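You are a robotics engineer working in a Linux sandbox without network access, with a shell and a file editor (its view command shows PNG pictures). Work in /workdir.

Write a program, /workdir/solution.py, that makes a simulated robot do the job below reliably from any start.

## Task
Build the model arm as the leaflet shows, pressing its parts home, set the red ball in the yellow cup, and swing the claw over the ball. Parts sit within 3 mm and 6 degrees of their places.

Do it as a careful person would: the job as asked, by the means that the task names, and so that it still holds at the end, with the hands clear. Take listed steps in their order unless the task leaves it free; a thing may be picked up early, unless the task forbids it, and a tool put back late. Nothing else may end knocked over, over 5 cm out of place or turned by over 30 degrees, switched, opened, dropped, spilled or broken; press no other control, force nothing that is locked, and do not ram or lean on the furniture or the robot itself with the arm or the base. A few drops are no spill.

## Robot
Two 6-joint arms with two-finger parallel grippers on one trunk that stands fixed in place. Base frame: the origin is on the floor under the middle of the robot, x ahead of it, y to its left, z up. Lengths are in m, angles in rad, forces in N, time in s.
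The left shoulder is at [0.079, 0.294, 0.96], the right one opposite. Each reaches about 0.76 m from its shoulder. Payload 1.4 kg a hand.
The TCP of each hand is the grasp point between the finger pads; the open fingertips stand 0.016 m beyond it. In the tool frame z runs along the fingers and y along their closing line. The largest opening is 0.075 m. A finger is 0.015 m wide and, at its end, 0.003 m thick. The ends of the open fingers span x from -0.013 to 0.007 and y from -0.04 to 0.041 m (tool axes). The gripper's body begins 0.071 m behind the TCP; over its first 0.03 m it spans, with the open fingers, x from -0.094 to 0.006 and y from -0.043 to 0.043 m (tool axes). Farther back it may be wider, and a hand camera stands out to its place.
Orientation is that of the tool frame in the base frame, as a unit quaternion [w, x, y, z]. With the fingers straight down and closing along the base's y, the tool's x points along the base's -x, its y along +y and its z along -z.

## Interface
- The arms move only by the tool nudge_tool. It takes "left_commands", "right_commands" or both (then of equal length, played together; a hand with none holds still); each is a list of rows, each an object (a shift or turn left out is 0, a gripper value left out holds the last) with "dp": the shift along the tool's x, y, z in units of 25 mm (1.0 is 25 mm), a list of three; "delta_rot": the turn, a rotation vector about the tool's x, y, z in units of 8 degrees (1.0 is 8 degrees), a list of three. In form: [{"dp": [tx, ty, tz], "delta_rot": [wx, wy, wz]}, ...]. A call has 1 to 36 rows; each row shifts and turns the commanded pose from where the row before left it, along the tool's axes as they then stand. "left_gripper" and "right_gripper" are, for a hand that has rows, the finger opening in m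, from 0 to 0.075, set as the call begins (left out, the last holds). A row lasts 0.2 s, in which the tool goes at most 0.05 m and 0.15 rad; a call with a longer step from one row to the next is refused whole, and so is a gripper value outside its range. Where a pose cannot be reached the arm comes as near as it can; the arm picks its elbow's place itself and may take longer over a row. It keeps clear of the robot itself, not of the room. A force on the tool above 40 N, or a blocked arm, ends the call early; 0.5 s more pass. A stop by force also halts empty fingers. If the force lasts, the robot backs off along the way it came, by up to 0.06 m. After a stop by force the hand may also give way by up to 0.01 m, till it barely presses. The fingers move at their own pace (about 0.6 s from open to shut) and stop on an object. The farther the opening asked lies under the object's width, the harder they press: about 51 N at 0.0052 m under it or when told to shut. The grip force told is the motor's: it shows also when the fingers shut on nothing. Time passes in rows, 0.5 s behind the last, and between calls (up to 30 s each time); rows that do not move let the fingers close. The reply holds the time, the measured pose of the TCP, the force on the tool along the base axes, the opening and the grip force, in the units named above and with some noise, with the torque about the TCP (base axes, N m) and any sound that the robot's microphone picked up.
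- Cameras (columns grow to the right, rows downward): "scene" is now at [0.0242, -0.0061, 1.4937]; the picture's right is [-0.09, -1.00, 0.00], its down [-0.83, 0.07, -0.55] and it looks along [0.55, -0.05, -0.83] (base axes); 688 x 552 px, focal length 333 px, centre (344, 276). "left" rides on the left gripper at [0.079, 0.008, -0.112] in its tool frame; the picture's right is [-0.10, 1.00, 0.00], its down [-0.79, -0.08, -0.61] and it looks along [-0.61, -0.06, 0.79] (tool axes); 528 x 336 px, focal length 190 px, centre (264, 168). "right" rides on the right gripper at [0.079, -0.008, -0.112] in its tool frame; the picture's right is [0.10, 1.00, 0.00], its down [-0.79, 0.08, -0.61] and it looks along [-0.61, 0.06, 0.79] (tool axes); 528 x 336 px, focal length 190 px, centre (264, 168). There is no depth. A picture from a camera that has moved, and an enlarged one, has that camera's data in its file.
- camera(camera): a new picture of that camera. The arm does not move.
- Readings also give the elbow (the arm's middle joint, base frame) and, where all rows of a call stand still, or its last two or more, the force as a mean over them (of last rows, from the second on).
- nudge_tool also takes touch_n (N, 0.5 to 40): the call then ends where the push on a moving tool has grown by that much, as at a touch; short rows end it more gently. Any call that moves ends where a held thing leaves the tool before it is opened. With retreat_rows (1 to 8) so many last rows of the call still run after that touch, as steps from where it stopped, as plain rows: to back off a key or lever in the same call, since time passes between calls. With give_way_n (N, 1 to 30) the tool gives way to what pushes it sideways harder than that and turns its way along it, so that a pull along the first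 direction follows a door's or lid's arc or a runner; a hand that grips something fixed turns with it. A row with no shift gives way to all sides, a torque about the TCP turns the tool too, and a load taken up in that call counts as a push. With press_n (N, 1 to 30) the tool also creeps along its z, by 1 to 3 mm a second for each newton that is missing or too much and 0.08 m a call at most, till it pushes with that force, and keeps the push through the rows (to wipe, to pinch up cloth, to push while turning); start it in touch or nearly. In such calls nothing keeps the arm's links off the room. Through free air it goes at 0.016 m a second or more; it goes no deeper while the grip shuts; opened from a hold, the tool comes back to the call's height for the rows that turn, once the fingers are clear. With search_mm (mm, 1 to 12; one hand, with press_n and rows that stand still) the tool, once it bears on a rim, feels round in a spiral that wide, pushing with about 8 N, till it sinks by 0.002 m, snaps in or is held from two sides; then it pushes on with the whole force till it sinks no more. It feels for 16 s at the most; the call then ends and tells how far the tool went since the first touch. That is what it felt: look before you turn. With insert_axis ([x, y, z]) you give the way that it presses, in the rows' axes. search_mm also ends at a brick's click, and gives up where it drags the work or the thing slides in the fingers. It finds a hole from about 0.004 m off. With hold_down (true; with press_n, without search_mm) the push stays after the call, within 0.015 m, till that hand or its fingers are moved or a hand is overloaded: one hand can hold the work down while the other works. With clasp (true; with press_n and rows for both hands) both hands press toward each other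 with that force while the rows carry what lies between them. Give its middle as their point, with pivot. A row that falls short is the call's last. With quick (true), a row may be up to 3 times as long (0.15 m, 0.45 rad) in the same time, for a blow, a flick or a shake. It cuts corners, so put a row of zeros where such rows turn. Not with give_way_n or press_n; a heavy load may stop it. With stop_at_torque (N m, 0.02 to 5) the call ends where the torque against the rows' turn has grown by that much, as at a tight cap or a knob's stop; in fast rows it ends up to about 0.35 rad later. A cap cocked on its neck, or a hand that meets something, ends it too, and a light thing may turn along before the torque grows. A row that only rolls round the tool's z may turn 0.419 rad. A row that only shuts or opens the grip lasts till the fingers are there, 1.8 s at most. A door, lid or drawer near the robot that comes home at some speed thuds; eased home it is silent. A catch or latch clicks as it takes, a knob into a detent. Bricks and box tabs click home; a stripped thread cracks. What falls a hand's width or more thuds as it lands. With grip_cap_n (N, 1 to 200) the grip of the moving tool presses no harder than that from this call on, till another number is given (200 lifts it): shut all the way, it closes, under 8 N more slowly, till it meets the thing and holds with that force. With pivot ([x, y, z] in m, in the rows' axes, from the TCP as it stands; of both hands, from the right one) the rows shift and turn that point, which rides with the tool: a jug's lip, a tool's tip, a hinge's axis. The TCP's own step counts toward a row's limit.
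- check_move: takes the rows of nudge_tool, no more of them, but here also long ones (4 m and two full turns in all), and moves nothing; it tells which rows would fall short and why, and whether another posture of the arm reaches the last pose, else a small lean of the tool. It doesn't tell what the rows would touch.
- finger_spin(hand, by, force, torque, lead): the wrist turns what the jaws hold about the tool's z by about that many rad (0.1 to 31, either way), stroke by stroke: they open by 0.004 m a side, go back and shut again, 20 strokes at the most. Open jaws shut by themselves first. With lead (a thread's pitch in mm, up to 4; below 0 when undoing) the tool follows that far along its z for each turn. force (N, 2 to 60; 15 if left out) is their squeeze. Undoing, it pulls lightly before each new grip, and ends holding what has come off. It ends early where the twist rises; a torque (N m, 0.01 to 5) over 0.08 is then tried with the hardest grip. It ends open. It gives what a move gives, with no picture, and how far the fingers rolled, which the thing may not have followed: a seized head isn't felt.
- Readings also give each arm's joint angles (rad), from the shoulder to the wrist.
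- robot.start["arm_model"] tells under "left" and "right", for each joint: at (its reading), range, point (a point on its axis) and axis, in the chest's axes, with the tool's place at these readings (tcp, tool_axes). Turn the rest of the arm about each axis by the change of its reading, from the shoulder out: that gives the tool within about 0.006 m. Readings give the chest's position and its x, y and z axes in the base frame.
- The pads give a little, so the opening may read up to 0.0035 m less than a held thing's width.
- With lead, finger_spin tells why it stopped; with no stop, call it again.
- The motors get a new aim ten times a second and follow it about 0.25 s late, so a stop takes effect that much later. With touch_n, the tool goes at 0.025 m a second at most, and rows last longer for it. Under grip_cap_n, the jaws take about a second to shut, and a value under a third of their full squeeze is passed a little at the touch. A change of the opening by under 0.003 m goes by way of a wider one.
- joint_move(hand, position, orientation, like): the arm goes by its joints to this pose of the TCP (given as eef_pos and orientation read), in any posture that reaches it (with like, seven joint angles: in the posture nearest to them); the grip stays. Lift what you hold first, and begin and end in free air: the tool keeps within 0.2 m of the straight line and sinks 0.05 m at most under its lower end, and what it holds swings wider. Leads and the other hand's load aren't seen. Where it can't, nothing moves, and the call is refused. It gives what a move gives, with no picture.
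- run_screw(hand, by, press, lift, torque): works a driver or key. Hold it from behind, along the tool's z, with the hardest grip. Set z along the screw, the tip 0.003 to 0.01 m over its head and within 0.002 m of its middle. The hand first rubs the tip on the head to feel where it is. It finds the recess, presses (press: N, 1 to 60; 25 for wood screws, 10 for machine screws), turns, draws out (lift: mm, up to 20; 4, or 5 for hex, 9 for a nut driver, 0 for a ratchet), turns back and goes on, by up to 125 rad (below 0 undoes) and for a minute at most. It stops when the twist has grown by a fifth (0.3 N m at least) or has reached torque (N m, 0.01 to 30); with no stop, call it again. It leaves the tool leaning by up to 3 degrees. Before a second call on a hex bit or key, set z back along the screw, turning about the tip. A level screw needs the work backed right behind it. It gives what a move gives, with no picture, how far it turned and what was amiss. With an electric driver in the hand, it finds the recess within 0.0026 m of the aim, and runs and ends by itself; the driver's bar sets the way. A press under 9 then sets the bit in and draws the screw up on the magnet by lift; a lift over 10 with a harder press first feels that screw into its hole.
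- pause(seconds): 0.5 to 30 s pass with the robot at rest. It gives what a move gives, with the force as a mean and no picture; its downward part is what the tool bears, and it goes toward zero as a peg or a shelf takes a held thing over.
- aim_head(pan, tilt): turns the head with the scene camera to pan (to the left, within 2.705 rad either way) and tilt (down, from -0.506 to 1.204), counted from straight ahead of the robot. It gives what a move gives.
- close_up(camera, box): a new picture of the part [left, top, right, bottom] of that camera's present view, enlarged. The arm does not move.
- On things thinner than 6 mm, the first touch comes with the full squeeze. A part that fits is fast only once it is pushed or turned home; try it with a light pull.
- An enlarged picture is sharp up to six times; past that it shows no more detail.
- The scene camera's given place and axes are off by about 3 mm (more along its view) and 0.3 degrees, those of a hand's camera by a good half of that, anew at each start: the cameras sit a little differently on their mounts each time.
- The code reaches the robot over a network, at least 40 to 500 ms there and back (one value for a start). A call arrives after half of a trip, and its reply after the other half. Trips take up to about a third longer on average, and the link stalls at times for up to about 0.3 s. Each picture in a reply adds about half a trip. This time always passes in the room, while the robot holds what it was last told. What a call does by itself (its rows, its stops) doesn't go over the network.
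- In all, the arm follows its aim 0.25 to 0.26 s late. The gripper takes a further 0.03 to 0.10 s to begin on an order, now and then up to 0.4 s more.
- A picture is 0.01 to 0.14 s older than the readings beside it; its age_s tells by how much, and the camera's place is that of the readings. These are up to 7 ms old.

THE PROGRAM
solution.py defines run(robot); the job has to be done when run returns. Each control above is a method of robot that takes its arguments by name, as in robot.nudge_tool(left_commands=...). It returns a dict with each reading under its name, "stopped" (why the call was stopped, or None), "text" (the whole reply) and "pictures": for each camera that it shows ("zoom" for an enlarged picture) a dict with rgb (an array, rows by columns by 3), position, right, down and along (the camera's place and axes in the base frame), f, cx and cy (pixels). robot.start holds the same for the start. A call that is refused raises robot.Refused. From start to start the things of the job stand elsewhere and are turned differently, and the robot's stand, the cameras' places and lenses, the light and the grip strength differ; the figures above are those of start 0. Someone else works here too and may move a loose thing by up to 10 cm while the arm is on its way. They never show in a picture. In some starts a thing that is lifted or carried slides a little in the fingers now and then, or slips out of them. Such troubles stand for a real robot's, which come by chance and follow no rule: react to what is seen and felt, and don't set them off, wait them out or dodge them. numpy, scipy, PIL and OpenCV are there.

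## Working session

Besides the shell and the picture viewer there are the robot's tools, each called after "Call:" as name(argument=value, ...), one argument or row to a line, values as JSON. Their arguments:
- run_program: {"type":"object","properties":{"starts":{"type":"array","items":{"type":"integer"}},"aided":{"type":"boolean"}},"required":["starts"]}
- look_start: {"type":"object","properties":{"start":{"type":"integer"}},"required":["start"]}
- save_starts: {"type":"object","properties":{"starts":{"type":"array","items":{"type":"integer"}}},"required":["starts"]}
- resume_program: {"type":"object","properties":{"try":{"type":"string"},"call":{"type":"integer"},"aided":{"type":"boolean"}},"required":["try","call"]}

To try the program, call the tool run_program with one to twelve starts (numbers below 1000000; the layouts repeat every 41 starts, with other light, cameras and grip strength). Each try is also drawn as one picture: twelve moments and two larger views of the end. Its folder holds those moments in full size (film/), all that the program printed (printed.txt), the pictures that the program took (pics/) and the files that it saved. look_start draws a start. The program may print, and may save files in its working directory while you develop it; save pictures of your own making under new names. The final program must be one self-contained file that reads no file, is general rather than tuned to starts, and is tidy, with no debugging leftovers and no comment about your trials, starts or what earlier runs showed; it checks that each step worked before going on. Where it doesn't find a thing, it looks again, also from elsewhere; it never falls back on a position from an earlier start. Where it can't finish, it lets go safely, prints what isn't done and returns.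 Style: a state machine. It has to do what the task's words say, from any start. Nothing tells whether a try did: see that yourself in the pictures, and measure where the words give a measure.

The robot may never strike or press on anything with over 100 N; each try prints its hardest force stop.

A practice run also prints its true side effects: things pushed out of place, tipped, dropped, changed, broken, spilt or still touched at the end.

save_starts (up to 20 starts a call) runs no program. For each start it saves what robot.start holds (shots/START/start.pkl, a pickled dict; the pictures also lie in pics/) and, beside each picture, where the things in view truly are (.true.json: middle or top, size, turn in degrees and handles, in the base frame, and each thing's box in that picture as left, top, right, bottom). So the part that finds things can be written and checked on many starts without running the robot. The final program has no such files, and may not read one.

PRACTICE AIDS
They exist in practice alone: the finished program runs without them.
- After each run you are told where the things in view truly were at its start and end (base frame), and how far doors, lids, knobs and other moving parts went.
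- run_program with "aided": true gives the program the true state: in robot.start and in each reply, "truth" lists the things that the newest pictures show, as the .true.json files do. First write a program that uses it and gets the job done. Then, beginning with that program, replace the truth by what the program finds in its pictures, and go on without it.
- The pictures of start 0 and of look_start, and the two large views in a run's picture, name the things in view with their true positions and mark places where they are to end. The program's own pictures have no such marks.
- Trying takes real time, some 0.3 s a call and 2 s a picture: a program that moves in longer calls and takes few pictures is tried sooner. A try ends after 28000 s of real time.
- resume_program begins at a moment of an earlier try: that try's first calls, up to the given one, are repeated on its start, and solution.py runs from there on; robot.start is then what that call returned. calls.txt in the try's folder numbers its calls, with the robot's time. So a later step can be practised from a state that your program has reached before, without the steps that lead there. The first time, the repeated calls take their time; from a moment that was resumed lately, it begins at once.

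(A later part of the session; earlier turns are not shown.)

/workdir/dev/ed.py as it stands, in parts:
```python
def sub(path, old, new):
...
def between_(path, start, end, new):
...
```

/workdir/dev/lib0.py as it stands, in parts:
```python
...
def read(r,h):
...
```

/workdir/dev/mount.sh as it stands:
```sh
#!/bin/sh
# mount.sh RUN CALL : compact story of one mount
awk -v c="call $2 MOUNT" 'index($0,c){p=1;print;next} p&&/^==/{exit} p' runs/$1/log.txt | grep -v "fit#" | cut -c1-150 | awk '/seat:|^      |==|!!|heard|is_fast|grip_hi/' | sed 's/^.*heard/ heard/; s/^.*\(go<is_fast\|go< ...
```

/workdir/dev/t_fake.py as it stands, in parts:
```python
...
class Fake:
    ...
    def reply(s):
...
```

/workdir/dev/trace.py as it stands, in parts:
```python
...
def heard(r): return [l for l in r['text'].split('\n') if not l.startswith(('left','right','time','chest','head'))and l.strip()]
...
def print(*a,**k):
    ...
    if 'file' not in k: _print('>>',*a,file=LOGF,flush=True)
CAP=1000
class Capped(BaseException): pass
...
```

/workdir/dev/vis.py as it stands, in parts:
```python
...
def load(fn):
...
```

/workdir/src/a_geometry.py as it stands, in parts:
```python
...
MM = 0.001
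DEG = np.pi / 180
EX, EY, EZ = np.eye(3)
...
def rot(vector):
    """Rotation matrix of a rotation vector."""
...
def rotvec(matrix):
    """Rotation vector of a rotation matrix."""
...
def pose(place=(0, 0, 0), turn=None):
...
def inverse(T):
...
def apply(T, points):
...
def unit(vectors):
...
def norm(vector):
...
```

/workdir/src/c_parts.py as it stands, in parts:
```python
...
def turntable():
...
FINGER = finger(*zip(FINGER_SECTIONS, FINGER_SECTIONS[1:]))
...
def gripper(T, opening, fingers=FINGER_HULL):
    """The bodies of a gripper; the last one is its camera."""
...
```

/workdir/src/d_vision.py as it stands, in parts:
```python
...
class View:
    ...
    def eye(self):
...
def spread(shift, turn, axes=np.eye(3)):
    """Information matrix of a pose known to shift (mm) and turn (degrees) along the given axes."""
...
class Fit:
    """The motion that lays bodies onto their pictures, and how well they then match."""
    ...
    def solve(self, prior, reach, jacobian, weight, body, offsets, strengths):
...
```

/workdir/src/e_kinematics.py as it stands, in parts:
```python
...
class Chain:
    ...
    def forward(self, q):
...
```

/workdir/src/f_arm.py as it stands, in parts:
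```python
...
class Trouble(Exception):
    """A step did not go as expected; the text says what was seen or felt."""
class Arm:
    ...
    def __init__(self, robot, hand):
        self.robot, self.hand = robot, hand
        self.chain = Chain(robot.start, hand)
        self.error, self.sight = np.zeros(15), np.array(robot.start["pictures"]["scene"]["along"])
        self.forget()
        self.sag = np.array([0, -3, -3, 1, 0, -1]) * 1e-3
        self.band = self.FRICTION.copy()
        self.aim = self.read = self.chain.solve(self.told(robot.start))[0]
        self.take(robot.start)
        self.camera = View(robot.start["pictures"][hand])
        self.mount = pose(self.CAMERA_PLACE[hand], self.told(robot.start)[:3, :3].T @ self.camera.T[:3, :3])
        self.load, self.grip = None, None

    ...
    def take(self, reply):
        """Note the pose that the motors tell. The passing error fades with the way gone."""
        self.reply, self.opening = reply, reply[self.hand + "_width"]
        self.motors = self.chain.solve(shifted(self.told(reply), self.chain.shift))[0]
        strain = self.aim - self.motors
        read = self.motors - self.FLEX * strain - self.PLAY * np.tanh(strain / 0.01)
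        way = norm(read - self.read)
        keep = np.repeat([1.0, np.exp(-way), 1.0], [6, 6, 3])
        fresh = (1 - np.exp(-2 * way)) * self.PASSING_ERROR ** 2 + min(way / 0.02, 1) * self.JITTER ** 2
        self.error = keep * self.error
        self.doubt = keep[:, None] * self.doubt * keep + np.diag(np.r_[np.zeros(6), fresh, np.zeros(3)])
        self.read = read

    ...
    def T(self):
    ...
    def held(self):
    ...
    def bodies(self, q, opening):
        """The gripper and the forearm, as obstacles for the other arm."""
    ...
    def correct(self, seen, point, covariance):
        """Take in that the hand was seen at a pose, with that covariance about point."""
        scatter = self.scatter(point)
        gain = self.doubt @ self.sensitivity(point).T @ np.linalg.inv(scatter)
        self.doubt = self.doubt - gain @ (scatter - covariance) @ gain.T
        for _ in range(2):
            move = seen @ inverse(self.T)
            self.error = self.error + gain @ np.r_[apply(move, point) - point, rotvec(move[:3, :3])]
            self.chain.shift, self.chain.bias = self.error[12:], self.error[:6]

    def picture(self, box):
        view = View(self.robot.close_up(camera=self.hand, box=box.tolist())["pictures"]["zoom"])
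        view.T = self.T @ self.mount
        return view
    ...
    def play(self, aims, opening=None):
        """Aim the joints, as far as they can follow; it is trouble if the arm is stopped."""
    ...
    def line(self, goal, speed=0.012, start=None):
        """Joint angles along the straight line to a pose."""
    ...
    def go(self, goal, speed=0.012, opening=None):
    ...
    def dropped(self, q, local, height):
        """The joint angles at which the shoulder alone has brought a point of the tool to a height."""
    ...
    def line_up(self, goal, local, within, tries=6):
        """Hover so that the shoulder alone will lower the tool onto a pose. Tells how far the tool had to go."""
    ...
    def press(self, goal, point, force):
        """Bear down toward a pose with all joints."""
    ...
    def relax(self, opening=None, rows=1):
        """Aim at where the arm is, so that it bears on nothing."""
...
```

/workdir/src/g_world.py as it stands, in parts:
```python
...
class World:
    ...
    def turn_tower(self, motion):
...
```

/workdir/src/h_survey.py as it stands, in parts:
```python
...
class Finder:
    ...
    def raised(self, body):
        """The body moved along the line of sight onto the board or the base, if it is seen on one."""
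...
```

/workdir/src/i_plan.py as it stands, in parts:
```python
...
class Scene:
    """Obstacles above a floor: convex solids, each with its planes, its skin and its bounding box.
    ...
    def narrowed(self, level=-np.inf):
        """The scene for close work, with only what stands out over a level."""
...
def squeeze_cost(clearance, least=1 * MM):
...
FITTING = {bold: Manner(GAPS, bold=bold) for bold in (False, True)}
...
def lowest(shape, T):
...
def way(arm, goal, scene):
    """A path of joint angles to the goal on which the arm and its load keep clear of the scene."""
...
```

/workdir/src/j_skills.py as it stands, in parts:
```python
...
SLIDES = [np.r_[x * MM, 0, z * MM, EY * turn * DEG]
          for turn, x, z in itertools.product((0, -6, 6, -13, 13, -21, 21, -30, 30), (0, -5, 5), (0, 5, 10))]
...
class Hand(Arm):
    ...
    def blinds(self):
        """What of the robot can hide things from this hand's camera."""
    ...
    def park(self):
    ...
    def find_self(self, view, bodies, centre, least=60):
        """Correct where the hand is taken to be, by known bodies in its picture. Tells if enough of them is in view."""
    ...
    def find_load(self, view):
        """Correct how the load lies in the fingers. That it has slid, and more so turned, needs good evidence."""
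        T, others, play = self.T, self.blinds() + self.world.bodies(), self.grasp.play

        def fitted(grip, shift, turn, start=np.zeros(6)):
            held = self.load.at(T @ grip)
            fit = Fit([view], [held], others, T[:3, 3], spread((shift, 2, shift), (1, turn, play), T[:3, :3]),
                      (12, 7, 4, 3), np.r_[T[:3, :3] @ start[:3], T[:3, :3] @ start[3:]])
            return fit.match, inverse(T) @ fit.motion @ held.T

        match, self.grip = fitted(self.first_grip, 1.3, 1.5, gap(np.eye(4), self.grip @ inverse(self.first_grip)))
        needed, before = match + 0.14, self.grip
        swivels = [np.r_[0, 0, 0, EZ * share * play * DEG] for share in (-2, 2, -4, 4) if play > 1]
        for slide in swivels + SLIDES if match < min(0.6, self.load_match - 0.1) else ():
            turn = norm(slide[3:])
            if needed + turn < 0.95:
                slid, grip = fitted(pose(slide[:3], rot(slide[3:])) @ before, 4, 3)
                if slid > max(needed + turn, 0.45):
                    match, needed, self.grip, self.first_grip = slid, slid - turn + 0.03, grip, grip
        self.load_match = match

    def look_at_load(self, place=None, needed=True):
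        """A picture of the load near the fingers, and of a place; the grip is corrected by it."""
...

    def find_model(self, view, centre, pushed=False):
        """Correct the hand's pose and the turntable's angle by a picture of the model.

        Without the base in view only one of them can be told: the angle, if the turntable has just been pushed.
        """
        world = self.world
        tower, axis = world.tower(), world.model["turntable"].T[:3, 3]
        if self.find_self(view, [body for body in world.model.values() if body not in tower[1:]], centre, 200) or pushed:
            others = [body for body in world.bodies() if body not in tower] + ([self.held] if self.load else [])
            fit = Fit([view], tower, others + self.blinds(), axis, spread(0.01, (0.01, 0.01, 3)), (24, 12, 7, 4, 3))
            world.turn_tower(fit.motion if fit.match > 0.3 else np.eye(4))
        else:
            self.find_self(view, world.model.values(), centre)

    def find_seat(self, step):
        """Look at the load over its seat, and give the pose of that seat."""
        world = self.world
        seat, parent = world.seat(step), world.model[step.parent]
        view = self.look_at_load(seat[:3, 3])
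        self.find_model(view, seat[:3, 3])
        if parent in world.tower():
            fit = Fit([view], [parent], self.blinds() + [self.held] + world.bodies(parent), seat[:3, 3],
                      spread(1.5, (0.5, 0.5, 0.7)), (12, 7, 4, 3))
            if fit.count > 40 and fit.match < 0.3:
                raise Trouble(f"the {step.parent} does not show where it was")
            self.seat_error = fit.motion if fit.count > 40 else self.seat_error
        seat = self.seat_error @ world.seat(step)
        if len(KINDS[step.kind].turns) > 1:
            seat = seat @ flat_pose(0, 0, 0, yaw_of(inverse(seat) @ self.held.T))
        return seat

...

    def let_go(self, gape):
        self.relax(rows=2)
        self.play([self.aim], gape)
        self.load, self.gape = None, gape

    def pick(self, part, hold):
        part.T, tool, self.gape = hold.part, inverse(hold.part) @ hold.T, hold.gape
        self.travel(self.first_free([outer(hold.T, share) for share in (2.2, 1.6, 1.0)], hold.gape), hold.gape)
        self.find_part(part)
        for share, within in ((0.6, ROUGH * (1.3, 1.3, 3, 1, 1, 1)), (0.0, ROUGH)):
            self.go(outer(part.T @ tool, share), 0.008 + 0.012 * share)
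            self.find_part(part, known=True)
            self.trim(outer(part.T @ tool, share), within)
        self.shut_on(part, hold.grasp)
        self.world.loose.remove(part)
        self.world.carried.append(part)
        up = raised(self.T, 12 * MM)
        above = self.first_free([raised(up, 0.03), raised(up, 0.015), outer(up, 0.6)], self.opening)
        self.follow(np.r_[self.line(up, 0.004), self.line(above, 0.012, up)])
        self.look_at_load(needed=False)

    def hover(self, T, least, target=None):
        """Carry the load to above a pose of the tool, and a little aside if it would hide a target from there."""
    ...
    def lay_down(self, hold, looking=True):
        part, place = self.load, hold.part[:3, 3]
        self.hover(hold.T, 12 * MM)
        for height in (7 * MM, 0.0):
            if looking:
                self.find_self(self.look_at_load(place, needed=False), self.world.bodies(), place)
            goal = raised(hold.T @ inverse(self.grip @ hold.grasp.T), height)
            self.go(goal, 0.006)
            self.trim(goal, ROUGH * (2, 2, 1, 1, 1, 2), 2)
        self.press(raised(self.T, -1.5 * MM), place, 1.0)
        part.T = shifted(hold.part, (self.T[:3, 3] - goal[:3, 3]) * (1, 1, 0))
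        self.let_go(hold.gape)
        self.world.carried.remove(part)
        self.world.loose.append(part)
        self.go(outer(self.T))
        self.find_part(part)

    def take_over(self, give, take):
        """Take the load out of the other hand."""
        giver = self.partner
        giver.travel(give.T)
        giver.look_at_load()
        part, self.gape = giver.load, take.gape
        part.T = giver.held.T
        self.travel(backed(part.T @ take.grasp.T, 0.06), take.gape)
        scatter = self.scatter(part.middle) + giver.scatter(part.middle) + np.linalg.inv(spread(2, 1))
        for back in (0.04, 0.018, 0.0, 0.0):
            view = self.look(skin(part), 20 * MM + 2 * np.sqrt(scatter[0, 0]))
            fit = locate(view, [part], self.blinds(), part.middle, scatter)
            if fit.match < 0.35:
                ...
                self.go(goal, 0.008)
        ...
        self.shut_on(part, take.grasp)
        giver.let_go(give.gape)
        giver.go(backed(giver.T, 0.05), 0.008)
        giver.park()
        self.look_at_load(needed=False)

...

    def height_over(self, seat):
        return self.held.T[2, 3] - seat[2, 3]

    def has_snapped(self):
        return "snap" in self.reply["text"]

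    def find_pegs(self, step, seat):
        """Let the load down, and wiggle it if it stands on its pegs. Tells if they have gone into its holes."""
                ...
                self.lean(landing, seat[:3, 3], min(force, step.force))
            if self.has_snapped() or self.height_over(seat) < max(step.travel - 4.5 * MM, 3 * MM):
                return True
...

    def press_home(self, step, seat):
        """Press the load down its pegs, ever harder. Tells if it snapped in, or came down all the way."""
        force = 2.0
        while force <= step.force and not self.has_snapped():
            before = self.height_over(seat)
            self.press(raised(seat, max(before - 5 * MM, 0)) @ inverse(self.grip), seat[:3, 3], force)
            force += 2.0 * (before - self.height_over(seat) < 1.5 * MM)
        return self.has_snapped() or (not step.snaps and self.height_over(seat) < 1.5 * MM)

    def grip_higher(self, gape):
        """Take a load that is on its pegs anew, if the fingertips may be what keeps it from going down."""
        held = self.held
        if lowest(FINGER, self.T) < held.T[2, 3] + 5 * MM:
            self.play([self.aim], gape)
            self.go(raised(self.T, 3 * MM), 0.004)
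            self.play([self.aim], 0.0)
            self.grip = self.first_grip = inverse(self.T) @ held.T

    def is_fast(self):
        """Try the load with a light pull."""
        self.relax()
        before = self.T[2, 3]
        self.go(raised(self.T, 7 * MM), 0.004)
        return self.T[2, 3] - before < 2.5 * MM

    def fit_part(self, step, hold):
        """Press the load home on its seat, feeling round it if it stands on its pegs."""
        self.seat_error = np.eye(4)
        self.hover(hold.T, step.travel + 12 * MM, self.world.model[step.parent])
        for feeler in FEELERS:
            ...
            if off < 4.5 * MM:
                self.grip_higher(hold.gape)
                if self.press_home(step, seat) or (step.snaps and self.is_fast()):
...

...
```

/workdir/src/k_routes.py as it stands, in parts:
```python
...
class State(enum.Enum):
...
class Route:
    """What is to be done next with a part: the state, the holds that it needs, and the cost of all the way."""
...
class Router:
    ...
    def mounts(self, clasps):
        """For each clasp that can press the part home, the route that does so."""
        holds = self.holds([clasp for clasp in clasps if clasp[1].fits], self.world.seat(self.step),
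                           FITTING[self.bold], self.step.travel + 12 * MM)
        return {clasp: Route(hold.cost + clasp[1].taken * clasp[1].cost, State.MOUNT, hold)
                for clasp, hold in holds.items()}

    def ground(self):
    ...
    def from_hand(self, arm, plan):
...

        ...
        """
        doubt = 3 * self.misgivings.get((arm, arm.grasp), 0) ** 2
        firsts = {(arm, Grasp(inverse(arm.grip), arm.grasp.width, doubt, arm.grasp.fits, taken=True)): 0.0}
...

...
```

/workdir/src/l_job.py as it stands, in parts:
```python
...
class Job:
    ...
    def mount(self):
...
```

```bash
cd /workdir && grep -h "go<align" runs/023_*/log.txt runs/022_*/log.txt | sed 's/.*miss \[//' | awk '{print $3}' | sort -n | awk '{a[NR]=$1} END{for(i=1;i<=32;i++)printf "%s ",a[i]; print "...",a[NR-1],a[NR],NR}'; W=200 dev/mount.sh 023_start16 73 | head -12; cat src/h_survey.py | sed -n 150,327p
```

```text
-36.3 -27.3 -27.2 -27.0 -26.7 -26.3 -26.2 -26.0 -25.8 -25.4 -24.6 -23.5 -22.7 -22.4 -19.8 -13.4 -9.4 -8.1 -5.8 -4.6 -4.5 -4.3 -4.2 -3.9 -3.5 -3.2 -2.7 -2.7 -2.5 -2.5 -2.3 -1.7 ... 8.8 10.2 288
== 151 call 73 MOUNT blue R(417,-333,16)t10/g48 c0.3 route 0.3; 
 OFF [3.6 -0.4 56.0 | -0.3 -0.9 -0.8] grip [-0.3 0.7 1.0 | -0.0 0.4 0.6]; 
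 OFF [-1.0 -2.4 30.3 | -0.1 0.0 0.0] grip [-0.8 0.3 1.1 | 0.2 0.3 0.3]; 
 OFF [0.5 -4.1 24.4 | -2.0 -0.8 -1.0] grip [1.7 -0.1 0.4 | 0.4 0.9 0.9]; 
 OFF [1.5 -8.4 18.8 | -1.5 -0.8 -0.3] grip [1.0 0.2 1.2 | -0.0 1.2 0.9]; 
 OFF [2.9 -8.0 17.5 | 0.1 -1.5 1.0] grip [0.6 0.6 1.2 | -0.3 0.3 -0.8]; l1.0  [ 3.8 -8.1 14.5]; l3.0  [ 3.8 -8. 14.3]; w1.2  [ 4.1 -8.6 15.1]; w2.4  [ 4.7 -8.2 14.8]; 
 OFF [4.6 -9.0 14.8 | -1.8 -0.7 -0.6] grip [0.4 0.6 1.8 | -0.1 0.6 -1.0]; 
 OFF [4.7 -8.9 14.8 | -1.9 -0.7 -0.5] grip [0.4 0.6 1.9 | -0.0 0.7 -1.2]; l1.0  [ 4.2 -9.2 13.4]; l3.0  [ 4.3 -9.1 13.1]; w1.2  [ 4.7 -9.6 13.9]; w2.4  [ 4.8 -9.4 14. ]; 
 OFF [5.3 -8.9 14.6 | -1.7 -1.1 -1.0] grip [0.4 0.6 1.9 | -0.2 0.5 -0.9]; 
 OFF [3.5 -8.7 15.9 | -1.8 -0.7 -0.8] grip [0.5 0.6 2.0 | -0.1 0.7 -1.0]; l1.0  [ 2.5 -8.9 13. ]; l3.0  [ 2.5 -8.7 12.9]; w1.2  [ 2.9 -9.7 13.6]; w2.4  [ 3.2 -10. 13.7]; 
 OFF [4.5 -9.0 14.3 | -1.5 -0.7 -0.7] grip [0.3 0.6 2.0 | -0.0 0.7 -1.1]; 
 OFF [3.4 -8.0 18.2 | -1.2 -0.9 -0.8] grip [0.4 0.6 1.9 | -0.2 0.7 -1.0]; l1.0  [ 3.9 -8. 12.6]; l3.0  [ 4. -8.2 12.6]; w1.2  [ 3.8 -9. 13.4]; w2.4  [ 4.1 -8.9 13. ]; 
        fit = Fit([self.view], [Body("stand", STAND, board.T)], known, board.middle,
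                  spread((2, 2, 0.3), (0.1, 0.1, 0.5)), (6, 4, 3))
        return max(fit.match, *(self.settle(jaw, known + [board])[0] for jaw in hanging_jaws(board)))

    def search(self, name, rests, wanted=6, rise=0.3):
        """The body of a kind that matches best among those not yet known, with its score."""
        kind, known = KINDS[name], self.world.bodies() + self.blinds
        blocks = [other for other in known if other.name not in PLATES]
        scene = Scene(blocks)
        for rest in rests:
            if (name, rest.tobytes()) not in self.tried:
                self.tried[name, rest.tobytes()] = [(score * self.stands_out(kind.shape, T), T)
                                                    for score, T in self.places(kind, rest)]
        places = sorted(itertools.chain(*(self.tried[name, rest.tobytes()] for rest in rests)), key=lambda p: -p[0])
        middles = np.array([apply(T, kind.shape.middle) for _, T in places]).reshape(-1, 3)
        hiding = self.view.cast(blocks + self.world.clutter, self.view.project(middles))[0]
        shows = hiding > np.linalg.norm(middles - self.view.eye, axis=1) - 0.02
        rough = []
        for score, T in itertools.islice(itertools.compress(places, shows), 60 * wanted):
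            body = self.raised(Body(name, kind.shape, T))
            near = [other for _, other, there in rough if norm(there.middle - body.middle) < 25 * MM]
            if len(near) < 10 and all(np.abs((T - other) * (0.03, 0.03, 0.03, 1)).max() > 7 * MM for other in near):
                free = name in PLATES or scene.leaves_room(body, 5 * MM)
                score *= (likeness(self.view, body, known, self.gain) ** 0.5 * self.credit(body)) if free else 0
                rough.append((score, T, body))
                if sum(entry[0] > 0.08 for entry in rough) > 4 * wanted:
                    break
        starts = [body for score, _, body in sorted(rough, key=lambda entry: -entry[0])[:wanted] if score > 0]
        if name == "jaw":
            starts = [jaw for other in known if other.name == "board" for jaw in hanging_jaws(other)] + starts
        best = (0.0, None)
        for body in starts:
            ways = [body, mirrored(body)] if name in ("base", "board", "controller") else [body]
            for score, found in (self.settle(way, known, rise) for way in ways):
                score *= self.credit(found) * (1 if name in PLATES else novelty(self.view, found, known))
                score += 0.5 * (self.stand_evidence(found, known) - 0.55) if name == "board" else 0
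                if score > best[0] and (name in PLATES or scene.leaves_room(found, 3 * MM)):
                    best = (score, found)
            if best[0] > 0.66:
                break
        return best

    def find(self, name, usual):
        """A body of a kind: clearly in its usual way of resting, or else in any, with growing effort."""
        rests = KINDS[name].rests
        least = self.world.least_score
        for wanted, enough in ((6, 0.55),) if usual else ((14, 0.56), (70, least), (70, least)):
            score, body = self.search(name, rests[:1] if usual else rests, wanted)
            if score >= enough and name not in ("orange", "blue", "green"):
                return body
            if score >= enough:
                evidence, body = self.named(body)
                if evidence > 0.4 or score > 0.58:
                    return body
                self.world.refuted.append(body.middle)
            elif enough == least:
                break
        return None

    def named(self, body):
        """A motor is told from the others, and its ends apart, by the colour of its hub."""
        known = self.world.bodies() + self.blinds
        taken = [other.name for other in known] + [load.name for load in self.world.carried]
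        names = [name for name in (("orange",) if body.name == "orange" else ("blue", "green")) if name not in taken]
        ways = [self.settle(Body(name, KINDS[name].shape, T), known)[1]
                for name in names for T in (body.T, mirrored(body).T)]
        return max(((hub_evidence(self.view, way, known), way) for way in ways), key=lambda pair: pair[0])

    def find_model(self):
        """Place the base with all that is on it, and read how the turntable stands."""
        world = self.world
        fixed = [body for body in world.model.values() if body not in world.tower()] if world.model else []
        fit = fixed and Fit([self.view], fixed, world.loose + world.tower(), fixed[0].middle,
                            spread((5, 5, 0.1), (0.05, 0.05, 3)), (14, 9, 6, 4, 3))
        if fit and fit.matches[0] > 0.55:
            world.move_model(fit.motion)
        else:
            model, world.model = world.model, {}
            score, base = self.search("base", KINDS["base"].rests, rise=0.3 if model else 10)
            world.model = model
            if score < 0.35:
                raise Trouble("the base is not to be seen")
            if model:
                world.move_model(base.T @ inverse(model["base"].T))
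            else:
                world.floor = base.T[2, 3]
                world.model = {"base": base,
                               "turntable": Body("turntable", KINDS["turntable"].shape, base.T @ TURNTABLE_AXIS)}
        tower, axis = world.tower(), world.model["turntable"].T[:3, 3]
        others = [body for body in world.bodies() if body not in tower]
        best, now = None, world.swing()
        for angle in [0] + sorted(np.arange(-45, 56, 10) - now / DEG, key=abs):
            fit = Fit([self.view], tower, others, axis, spread(0.05, (0.02, 0.02, 20)), (14, 9, 6, 4, 3, 3),
                      np.r_[0, 0, 0, EZ * angle * DEG])
            best = fit if best is None or fit.match > best.match else best
            if best.match > 0.8:
                break
        world.turn_tower(best.motion)

    def find_clutter(self):
        """Large dark things that are not of the kit, as blocks to keep clear of."""
        view, world, step = self.view, self.world, self.COARSE
        light = (log_colour(self.small) - log_colour(DESK_COLOUR) - self.gain).max(2)
        dark = opened((light < -0.6) & self.small.any(2), 4)
        rows, columns = np.nonzero(dark)
        known = view.cast(world.bodies(), np.c_[columns, rows] * float(step))[2] >= 0
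        dark[rows[known], columns[known]] = 0
        dark = cv2.morphologyEx(opened(dark, 4), cv2.MORPH_CLOSE, np.ones((5, 5)))
        parts = Scene([body for body in world.loose if KINDS[body.name].holds])
        world.clutter = []
        for contour in cv2.findContours(dark, cv2.RETR_EXTERNAL, cv2.CHAIN_APPROX_SIMPLE)[0]:
            if cv2.contourArea(contour) > 200:
                outline = cv2.approxPolyDP(cv2.convexHull(contour), 1, True)[:, 0] * step
                foot, shape = view.on_plane(outline, world.floor), Shape()
                shape.hull(np.r_[foot, foot + 0.035 * EZ] / MM, "black")
                block = Body("clutter", shape.done(), np.eye(4))
                if parts.clearance(block) > -5 * MM:
                    world.clutter.append(block)

    def find_bare_desk(self):
        """Map the plain stretches of the desk that adjoin the board and the base."""
        world = self.world
        light = log_colour(self.small) - log_colour(DESK_COLOUR) - self.gain
        plain = (np.abs(light).max(2) < 0.3) & (cv2.morphologyEx(light.mean(2), cv2.MORPH_GRADIENT, np.ones((3, 3))) < 0.1)
        points = np.c_[DESK_GRID.reshape(-1, 2), np.full(DESK_GRID[..., 0].size, world.floor)]
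        plain = opened(plain[self.cells(points)].reshape(DESK_GRID.shape[:2]), 5)
        rims = np.concatenate([rim(body, 0.03) for body in world.bodies() if body.name in PLATES])
        plain[DESK_GRID[..., 0] < rims[:, 0].min() + 0.03] = 0
        near = paint(np.zeros_like(plain), rims, 1)
        patches = cv2.connectedComponents(plain)[1]
        world.bare = np.isin(patches, patches[(near & plain) > 0])

    def sighting(self, body):
        """A known body as it shows now: as it was if it is hidden, and None if it is gone."""
        others = self.world.bodies(body)
        if colours(self.view, body, others)[2] < 0.6 or not self.view.inside(self.view.project(body.middle), 40):
            return body
        score, found = self.settle(body, others)
        return found if score > 0.38 else None

    def find_missing(self, ways=(True, False)):
        for usual in ways:
            if not usual and self.world.missing():
                self.maps.mute(Outline(self.view, self.world.bodies(), most=6000))
                self.tried = {}
            for name in self.world.missing():
                found = self.find(name if name in self.world.missing() else "blue", usual)
                self.world.loose += [found] if found else []

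    def find_strays(self):
        """The parts that only sit on the model and do not show there. Those found elsewhere are loose again."""
        world, unseen = self.world, []
        for step in reversed(STEPS):
            if step.name in world.model and not step.snaps and not self.sighting(world.model[step.name]):
                found = self.find(step.kind, False)
                if found:
                    del world.model[step.name]
                    world.loose.append(found)
                else:
                    unseen.append(step.name)
        return unseen

    def survey(self):
        """Check all that is known against the picture, and search for what is missing."""
        world = self.world
        world.clutter = []
        self.find_model()
        for body in list(world.loose):
            found = self.sighting(body)
            if found:
                body.T = found.T
            elif body.name != "leaflet":
                world.loose.remove(body)
        for usual in (True, False):
            self.find_missing([usual])
            self.find_clutter()
        self.find_bare_desk()
        world.unseen = self.find_strays()
```

```bash
cd /workdir && cat > /tmp/e1.py <<'E'
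exec(open('dev/ed.py').read())
A='src/f_arm.py'; J='src/j_skills.py'; K='src/k_routes.py'
sub(A,'''        self.doubt = self.doubt - gain @ (scatter - covariance) @ gain.T
        for _ in range(2):
            move = seen @ inverse(self.T)
            self.error = self.error + gain @ np.r_[apply(move, point) - point, rotvec(move[:3, :3])]
            self.chain.shift, self.chain.bias = self.error[12:], self.error[:6]
''','''        doubt = self.doubt - gain @ (scatter - covariance) @ gain.T
        for _ in range(2):
            move = seen @ inverse(self.T)
            self.believe(self.error + gain @ np.r_[apply(move, point) - point, rotvec(move[:3, :3])], doubt)

    def believe(self, error, doubt):
        self.error, self.doubt = error, doubt
        self.chain.shift, self.chain.bias = error[12:], error[:6]
''')
sub(A,'''        self.band = self.FRICTION.copy()
''','''        self.band, self.snapped = self.FRICTION.copy(), False
''')
sub(A,'''        """Note the pose that the motors tell. The passing error fades with the way gone."""
        self.reply, self.opening = reply, reply[self.hand + "_width"]
''','''        """Note the pose that the motors tell, and what was heard. The passing error fades with the way gone."""
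        self.reply, self.opening = reply, reply[self.hand + "_width"]
        self.snapped = (self.snapped or "snap" in reply["text"]) and "pop" not in reply["text"]
''')
between_(J,'    def find_model(self','    def find_seat(','''    def find_model(self, view, centre, pushed=False):
        """Correct the hand's pose and the turntable's angle by a picture of the model.

        Without the base in view only one of them can be told: the angle, if the turntable has just been pushed.
        The base's rows of holes can mislead, so it is not believed against all that stands on the turntable.
        """
        world, belief = self.world, (self.error, self.doubt)
        tower, axis = world.tower(), world.model["turntable"].T[:3, 3]
        fixed = [body for body in world.model.values() if body not in tower[1:]]
        if self.find_self(view, fixed, centre, 200) or pushed:
            others = [body for body in world.bodies() if body not in tower] + ([self.held] if self.load else [])
            fit = Fit([view], tower, others + self.blinds(), axis, spread(0.01, (0.01, 0.01, 3)), (24, 12, 7, 4, 3))
            if fit.match > 0.3:
                world.turn_tower(fit.motion)
            if fit.match > 0.27 or fit.count < 150 or pushed:
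                return
            self.believe(*belief)
            view.T = self.T @ self.mount
        self.find_self(view, world.model.values(), centre)

''')
sub(J,'''        needed, before = match + 0.14, self.grip
        swivels = [np.r_[0, 0, 0, EZ * share * play * DEG] for share in (-2, 2, -4, 4) if play > 1]
        for slide in swivels + SLIDES if match < min(0.6, self.load_match - 0.1) else ():
            turn = norm(slide[3:])
            if needed + turn < 0.95:
                slid, grip = fitted(pose(slide[:3], rot(slide[3:])) @ before, 4, 3)
''','''        needed, before = match + 0.13, self.grip
        slides = [np.r_[unit(self.mount[:3, 3]) * nearer * MM, 0, 0, 0] for nearer in (3, -3)]
        if match < min(0.6, self.load_match - 0.1):
            slides += [np.r_[0, 0, 0, EZ * share * play * DEG] for share in (-2, 2, -4, 4) if play > 1] + SLIDES
        for slide in slides:
            turn = norm(slide[3:])
            if needed + turn < 0.95:
                slid, grip = fitted(pose(slide[:3], rot(slide[3:])) @ before, 4, 3 if turn else 1.5)
''')
sub(J,'''    def find_model(self, view''','''    def check_grip(self):
        """Look at a part just taken. The pads centre it, so if it shows aside, the camera sits off its place."""
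        self.look_at_load(needed=False)
        if self.load_match > 0.55 and self.grasp.play == 1:
            back = pose(-0.7 * EY * apply(self.grip, self.grasp.T[:3, 3])[1])
            self.mount, self.grip = back @ self.mount, back @ self.grip

    def find_model(self, view''')
sub(J,'''self.line(above, 0.012, up)])
        self.look_at_load(needed=False)''','''self.line(above, 0.012, up)])
        self.check_grip()''')
sub(J,'''        giver.park()
        self.look_at_load(needed=False)''','''        giver.park()
        self.check_grip()''')
sub(J,'''    def let_go(self, gape):
        self.relax(rows=2)
''','''    def let_go(self, gape):
''')
sub(J,'''        self.let_go(hold.gape)
        self.world.carried.remove(part)
        self.world.loose''','''        self.relax(rows=2)
        self.let_go(hold.gape)
        self.world.carried.remove(part)
        self.world.loose''')
sub(J,'''        giver.let_go(give.gape)''','''        giver.relax(rows=2)
        giver.let_go(give.gape)''')
between_(J,'            if far:','    def height_over(','''            if far:
                lower = self.chain.forward(self.dropped(self.chain.solve(goal)[0], local,
                                                        seat[2, 3] + step.travel + 6 * MM))
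                self.go(lower, 0.008)
                if self.T[2, 3] > lower[2, 3] + 7 * MM:
                    raise Trouble(f"the {step.name} is held up on its way down")
            elif self.line_up(goal, local, within) < 1.5 * MM:
                break
        return seat

''')
sub(J,'''    def has_snapped(self):
        return "snap" in self.reply["text"]

''','')
sub(J,'if self.has_snapped() or self.height_over','if self.snapped or self.height_over')
between_(J,'    def press_home(','    def fit_part(','''    def press_home(self, step, seat):
        """Press the load down its pegs, ever harder. Tells if it snapped in and stays so, or came down all the way."""
        force = 2.0
        while force <= step.force and not self.snapped:
            before = self.height_over(seat)
            self.press(raised(seat, max(before - 5 * MM, 0)) @ inverse(self.grip), seat[:3, 3], force)
            force += 2.0 * (before - self.height_over(seat) < 1.5 * MM)
        down = self.height_over(seat) < 1.5 * MM
        self.relax(rows=2)
        return self.snapped or (down and not step.snaps)

    def grip_anew(self, seat, gape):
        """Let a load that is on its pegs settle, and take it again: higher, if the fingertips may keep it up."""
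        low = lowest(FINGER, self.T) < self.held.T[2, 3] + 5 * MM
        self.play([self.aim], gape)
        if low:
            self.go(raised(self.T, 3 * MM), 0.004)
        self.play([self.aim], 0.0)
        self.grip = self.first_grip = inverse(self.T) @ seat

    def is_fast(self):
        """Try the load with a light pull."""
        before = self.T[2, 3]
        self.go(raised(self.T, 7 * MM), 0.004)
        return self.T[2, 3] - before < 2.5 * MM

''')
sub(J,'''        self.seat_error = np.eye(4)
        self.hover(''','''        self.seat_error, self.snapped = np.eye(4), False
        self.hover(''')
sub(J,'self.grip_higher(hold.gape)','self.grip_anew(seat, hold.gape)')
sub(K,'''        holds = self.holds([clasp for clasp in clasps if clasp[1].fits], self.world.seat(self.step),
                           FITTING[self.bold], self.step.travel + 12 * MM)
        return {clasp: Route(hold.cost + clasp[1].taken * clasp[1].cost, State.MOUNT, hold)
                for clasp, hold in holds.items()}
''','''        def cost(hold):
            shut = min(map(beside.clearance, gripper(hold.T, hold.grasp.width)[:2]))
            return hold.cost + 2 * squeeze_cost(shut, -2 * MM) + hold.grasp.taken * hold.grasp.cost

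        seat = self.world.seat(self.step)
        beside = Scene([body for name, body in self.world.model.items() if name != self.step.parent])
        beside = beside.narrowed(seat[2, 3] + 4 * MM)
        holds = self.holds([clasp for clasp in clasps if clasp[1].fits], seat, FITTING[self.bold],
                           self.step.travel + 12 * MM)
        return {clasp: Route(cost(hold), State.MOUNT, hold) for clasp, hold in holds.items() if cost(hold) < np.inf}
''')
sub(K,'doubt = 3 * self.misgivings','doubt = 7 * self.misgivings')
E
python3 /tmp/e1.py && sed -i 's/^CAP=1000/CAP=1400/' dev/trace.py && grep -n "has_snapped\|grip_higher" src/*.py dev/*.py dev/*.sh; python3 -c "
import pickle
s=pickle.load(open('/workdir/shots/0/start.pkl','rb')); print(s.keys()); print(s.get('text','')[:300])"; cat dev/t_plan.py; cat dev/t_fake.py | head -50
```

```text
dev/t_fake.py:22:    a.go(raised(hold.T,.016)); print(a.find_pegs(st,w.seat(st)),a.height_over(w.seat(st))); a.wiggle(a.T,a.T[:3,3],3,.002); a.grip_higher(.03); print(a.press_home(st,w.seat(st)),a.is_fast()); a.load=None; a.go(raised(a.T,.05)); a.park()
dev/mount.sh:3:awk -v c="call $2 MOUNT" 'index($0,c){p=1;print;next} p&&/^==/{exit} p' runs/$1/log.txt | grep -v "fit#" | cut -c1-150 | awk '/seat:|^      |==|!!|heard|is_fast|grip_hi/' | sed 's/^.*heard/ heard/; s/^.*\(go<is_fast\|go<grip_higher\).*miss/ \1/; /relax<is_fast/d; /play.*grip_hi/d' | tr '\n' ';' | sed 's/  */ /g; s/part-point//g; s/seat: part is off/\n OFF/g; s/press /p/g; s/lean /l/g; s/wiggle /w/g; s/ N / /g; s/swing [-0-9.]* //g' | cut -c1-${W:-260}; echo
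dict_keys(['stopped', 'text', 'time', 'left_eef_pos', 'left_orientation', 'left_force', 'left_ft_torque', 'left_width', 'left_grasp_force', 'left_joint angles', 'left_elbow', 'right_eef_pos', 'right_orientation', 'right_force', 'right_ft_torque', 'right_width', 'right_grasp_force', 'right_joint angles', 'right_elbow', 'chest position', 'chest axes', 'head pan, tilt', 'pictures', 'arm_model'])
time: 0.0
left_eef_pos: [0.3494, 0.1874, 0.9621]
left_orientation: [0.006, 0.007, 1.0, -0.001]
left_force: [-1.1, 0.5, -0.3]
left_ft_torque: [0.01, -0.03, -0.01]
left_width: 0.075
left_grasp_force: 0.1
left_joint angles: [0.328, 0.297, 0.0, 1.552, 1.281, 1.573, 0.314]
left_elbow: [0.1517, 0.2696, 1.
exec(open('dev/vis.py').read())
class R: pass
def desc(h):
    T=h.T; return '%s(%.0f,%.0f,%.0f)t%.0f/g%.0f%s c%.1f'%(h.arm.hand[0].upper(),*(h.part[:2,3]*1000),(h.part[2,3]-w.floor)*1000,np.degrees(np.arccos(-T[2,2])),h.gape*1000,'L' if norm(gap(h.T,h.part@h.grasp.T)[3:])>.02 else '',h.cost)
LIM=float(os.environ.get('LIM',7))
for s in map(int,sys.argv[1:]):
    r=R(); r.start=pickle.load(open('shots/%d/start.pkl'%s,'rb')); w=world(s); arms=[Hand(r,h,w) for h in('left','right')]
    print('== start',s); T0=time.time()
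    while w.to_do():
        st=w.to_do()[0]; t0=time.time(); out=st.name[:8]; c=0; part=None
        for it in range(10):
            if not [b for b in w.loose+w.carried if b.name==st.kind]: out+=' missing'; c=99; break
            part,route=next_route(w,arms,{}); c=max(c,route.cost)
            if route.state is None: out+=' NONE'; break
            h=route.holds[-1]; out+=' %s%s %s'%(route.state.name[:4],'' if not part or part.name==st.kind else ':'+part.name,' '.join(map(desc,route.holds)))
            if route.state==State.SWING: w.model=w.imagined(swing=route.angle).model; out+=' to %.0f'%(route.angle/DEG); continue
            for a in arms: a.load=None
            if route.state==State.MOUNT: break
            if route.state==State.STAGE: part.T=h.part; w.loose.append(part); w.carried=[]
            else: h.arm.grip=inverse(h.grasp.T); h.arm.grasp=h.grasp; h.arm.load=part; w.carried=[part]; w.loose=[b for b in w.loose if b is not part]
        if c>LIM: print('%.1f'%c,out,'%.0fs'%(time.time()-t0),flush=True)
        for a in arms: a.load=None
        w.carried=[]; w.loose=[b for b in w.loose if b is not part]; w.model[st.name]=Body(st.kind,KINDS[st.kind].shape,w.seat(st))
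    import resource; print("total %.0fs"%(time.time()-T0),resource.getrusage(0).ru_maxrss//1024,"MB")
exec(open('dev/vis.py').read())
class Fake:
    class Refused(Exception): pass
    def __init__(s,n): s.start=pickle.load(open('shots/%d/start.pkl'%n,'rb')); s.r=dict(s.start); s.T={h:rd(s.start,h) for h in('left','right')}; s.rows=0
    def reply(s):
        for h,T in s.T.items():
            x,y,z,w=Rotation.from_matrix(T[:3,:3]).as_quat(); s.r[h+'_eef_pos']=T[:3,3]; s.r[h+'_orientation']=[w,x,y,z]
        s.r['stopped']=None; s.r['text']=''; return dict(s.r)
    def nudge_tool(s,**k):
        for h in s.T:
            for row in k.get(h+'_commands',[]): s.T[h]=s.T[h]@pose(np.array(row['dp'])*.025,rot(np.array(row['delta_rot'])*8*DEG)); s.rows+=1
            if h+'_gripper' in k: s.r[h+'_width']=max(k[h+'_gripper'],.02)
        return s.reply()
    def joint_move(s,hand,position,orientation): s.T[hand]=rd({'_eef_pos':position,'_orientation':orientation},''); return s.reply()
r=Fake(9); j=Job(r); w=world(9); j.world=w
for h in j.hands: h.world=w; h.jump(PARKED); h.parked=True; h.band*=0; h.FRICTION=h.band
w.model=w.imagined(STEPS[:5]).model; boom=[b for b in w.loose if b.name=='boom'][0]; w.loose=[b for b in w.loose if b.name in('board','leaflet')]
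st=STEPS[5]; R=Router(w,j.hands,boom,st,{}); m=R.mounts(R.clasps)
for (a,g),route in sorted(m.items(),key=lambda p:p[1].cost)[:4]:
    hold,=route.holds; a.load=boom; a.grasp=g; a.grip=inverse(g.T); a.opening=.02; r.r[a.hand+'_width']=.02; t=time.time()
    a.hover(hold.T,.022,w.model['strut']); print(a.hand,np.degrees(np.arccos(-hold.T[2,2])),gap(hold.T,a.T)*1000,time.time()-t)
    a.go(raised(hold.T,.016)); print(a.find_pegs(st,w.seat(st)),a.height_over(w.seat(st))); a.wiggle(a.T,a.T[:3,3],3,.002); a.grip_higher(.03); print(a.press_home(st,w.seat(st)),a.is_fast()); a.load=None; a.go(raised(a.T,.05)); a.park()
```

```bash
cd /workdir; ls; ls src dev bak; wc -l src/*.py; cat mk.sh
```

```text
__pycache__
bak
dev
mk.sh
pics
runs
shots
solution.py
src
start0
tab.py
tab2.py
bak:
src016
src018
src020
src022
src022b
src023

dev:
an1.py
ba.py
ba2.py
ba3.py
ba4.py
brief.sh
cad.json
cad.py
e10.py
e11.py
e12.py
e13.py
e17.py
e19.py
e21.py
ed.py
heights.py
kin0.py
lib0.py
meas.py
mont.py
mount.sh
mounts.py
resume.py
show.py
snap.py
story.sh
survey_runs.txt
t_board.py
t_depth.py
t_fake.py
t_plan.py
t_survey.py
t_why.py
trace.py
truthworld.py
vis.py
world0.pkl
world1.pkl
world10.pkl
world11.pkl
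world12.pkl
world13.pkl
world14.pkl
world15.pkl
world16.pkl
world17.pkl
world18.pkl
world2.pkl
world3.pkl
world4.pkl
world5.pkl
world6.pkl
world7.pkl
world8.pkl
world9.pkl

src:
a_geometry.py
b_shapes.py
c_parts.py
d_vision.py
e_kinematics.py
f_arm.py
g_world.py
h_survey.py
i_plan.py
j_skills.py
k_routes.py
l_job.py
    88 src/a_geometry.py
   189 src/b_shapes.py
   319 src/c_parts.py
   306 src/d_vision.py
    78 src/e_kinematics.py
   261 src/f_arm.py
    82 src/g_world.py
   327 src/h_survey.py
   222 src/i_plan.py
   451 src/j_skills.py
   345 src/k_routes.py
   166 src/l_job.py
  2834 total
#!/bin/sh
# mk.sh [dev files...] : concatenate sources (and dev files) into solution.py
cd /workdir; python3 - "$@" <<'P'
import sys,glob
open('solution.py','w').write('\n\n'.join(open(f).read().rstrip('\n')+'\n' for f in sorted(glob.glob('src/[a-z]_*.py'))+sys.argv[1:]))
P
python3 -m py_compile solution.py
```

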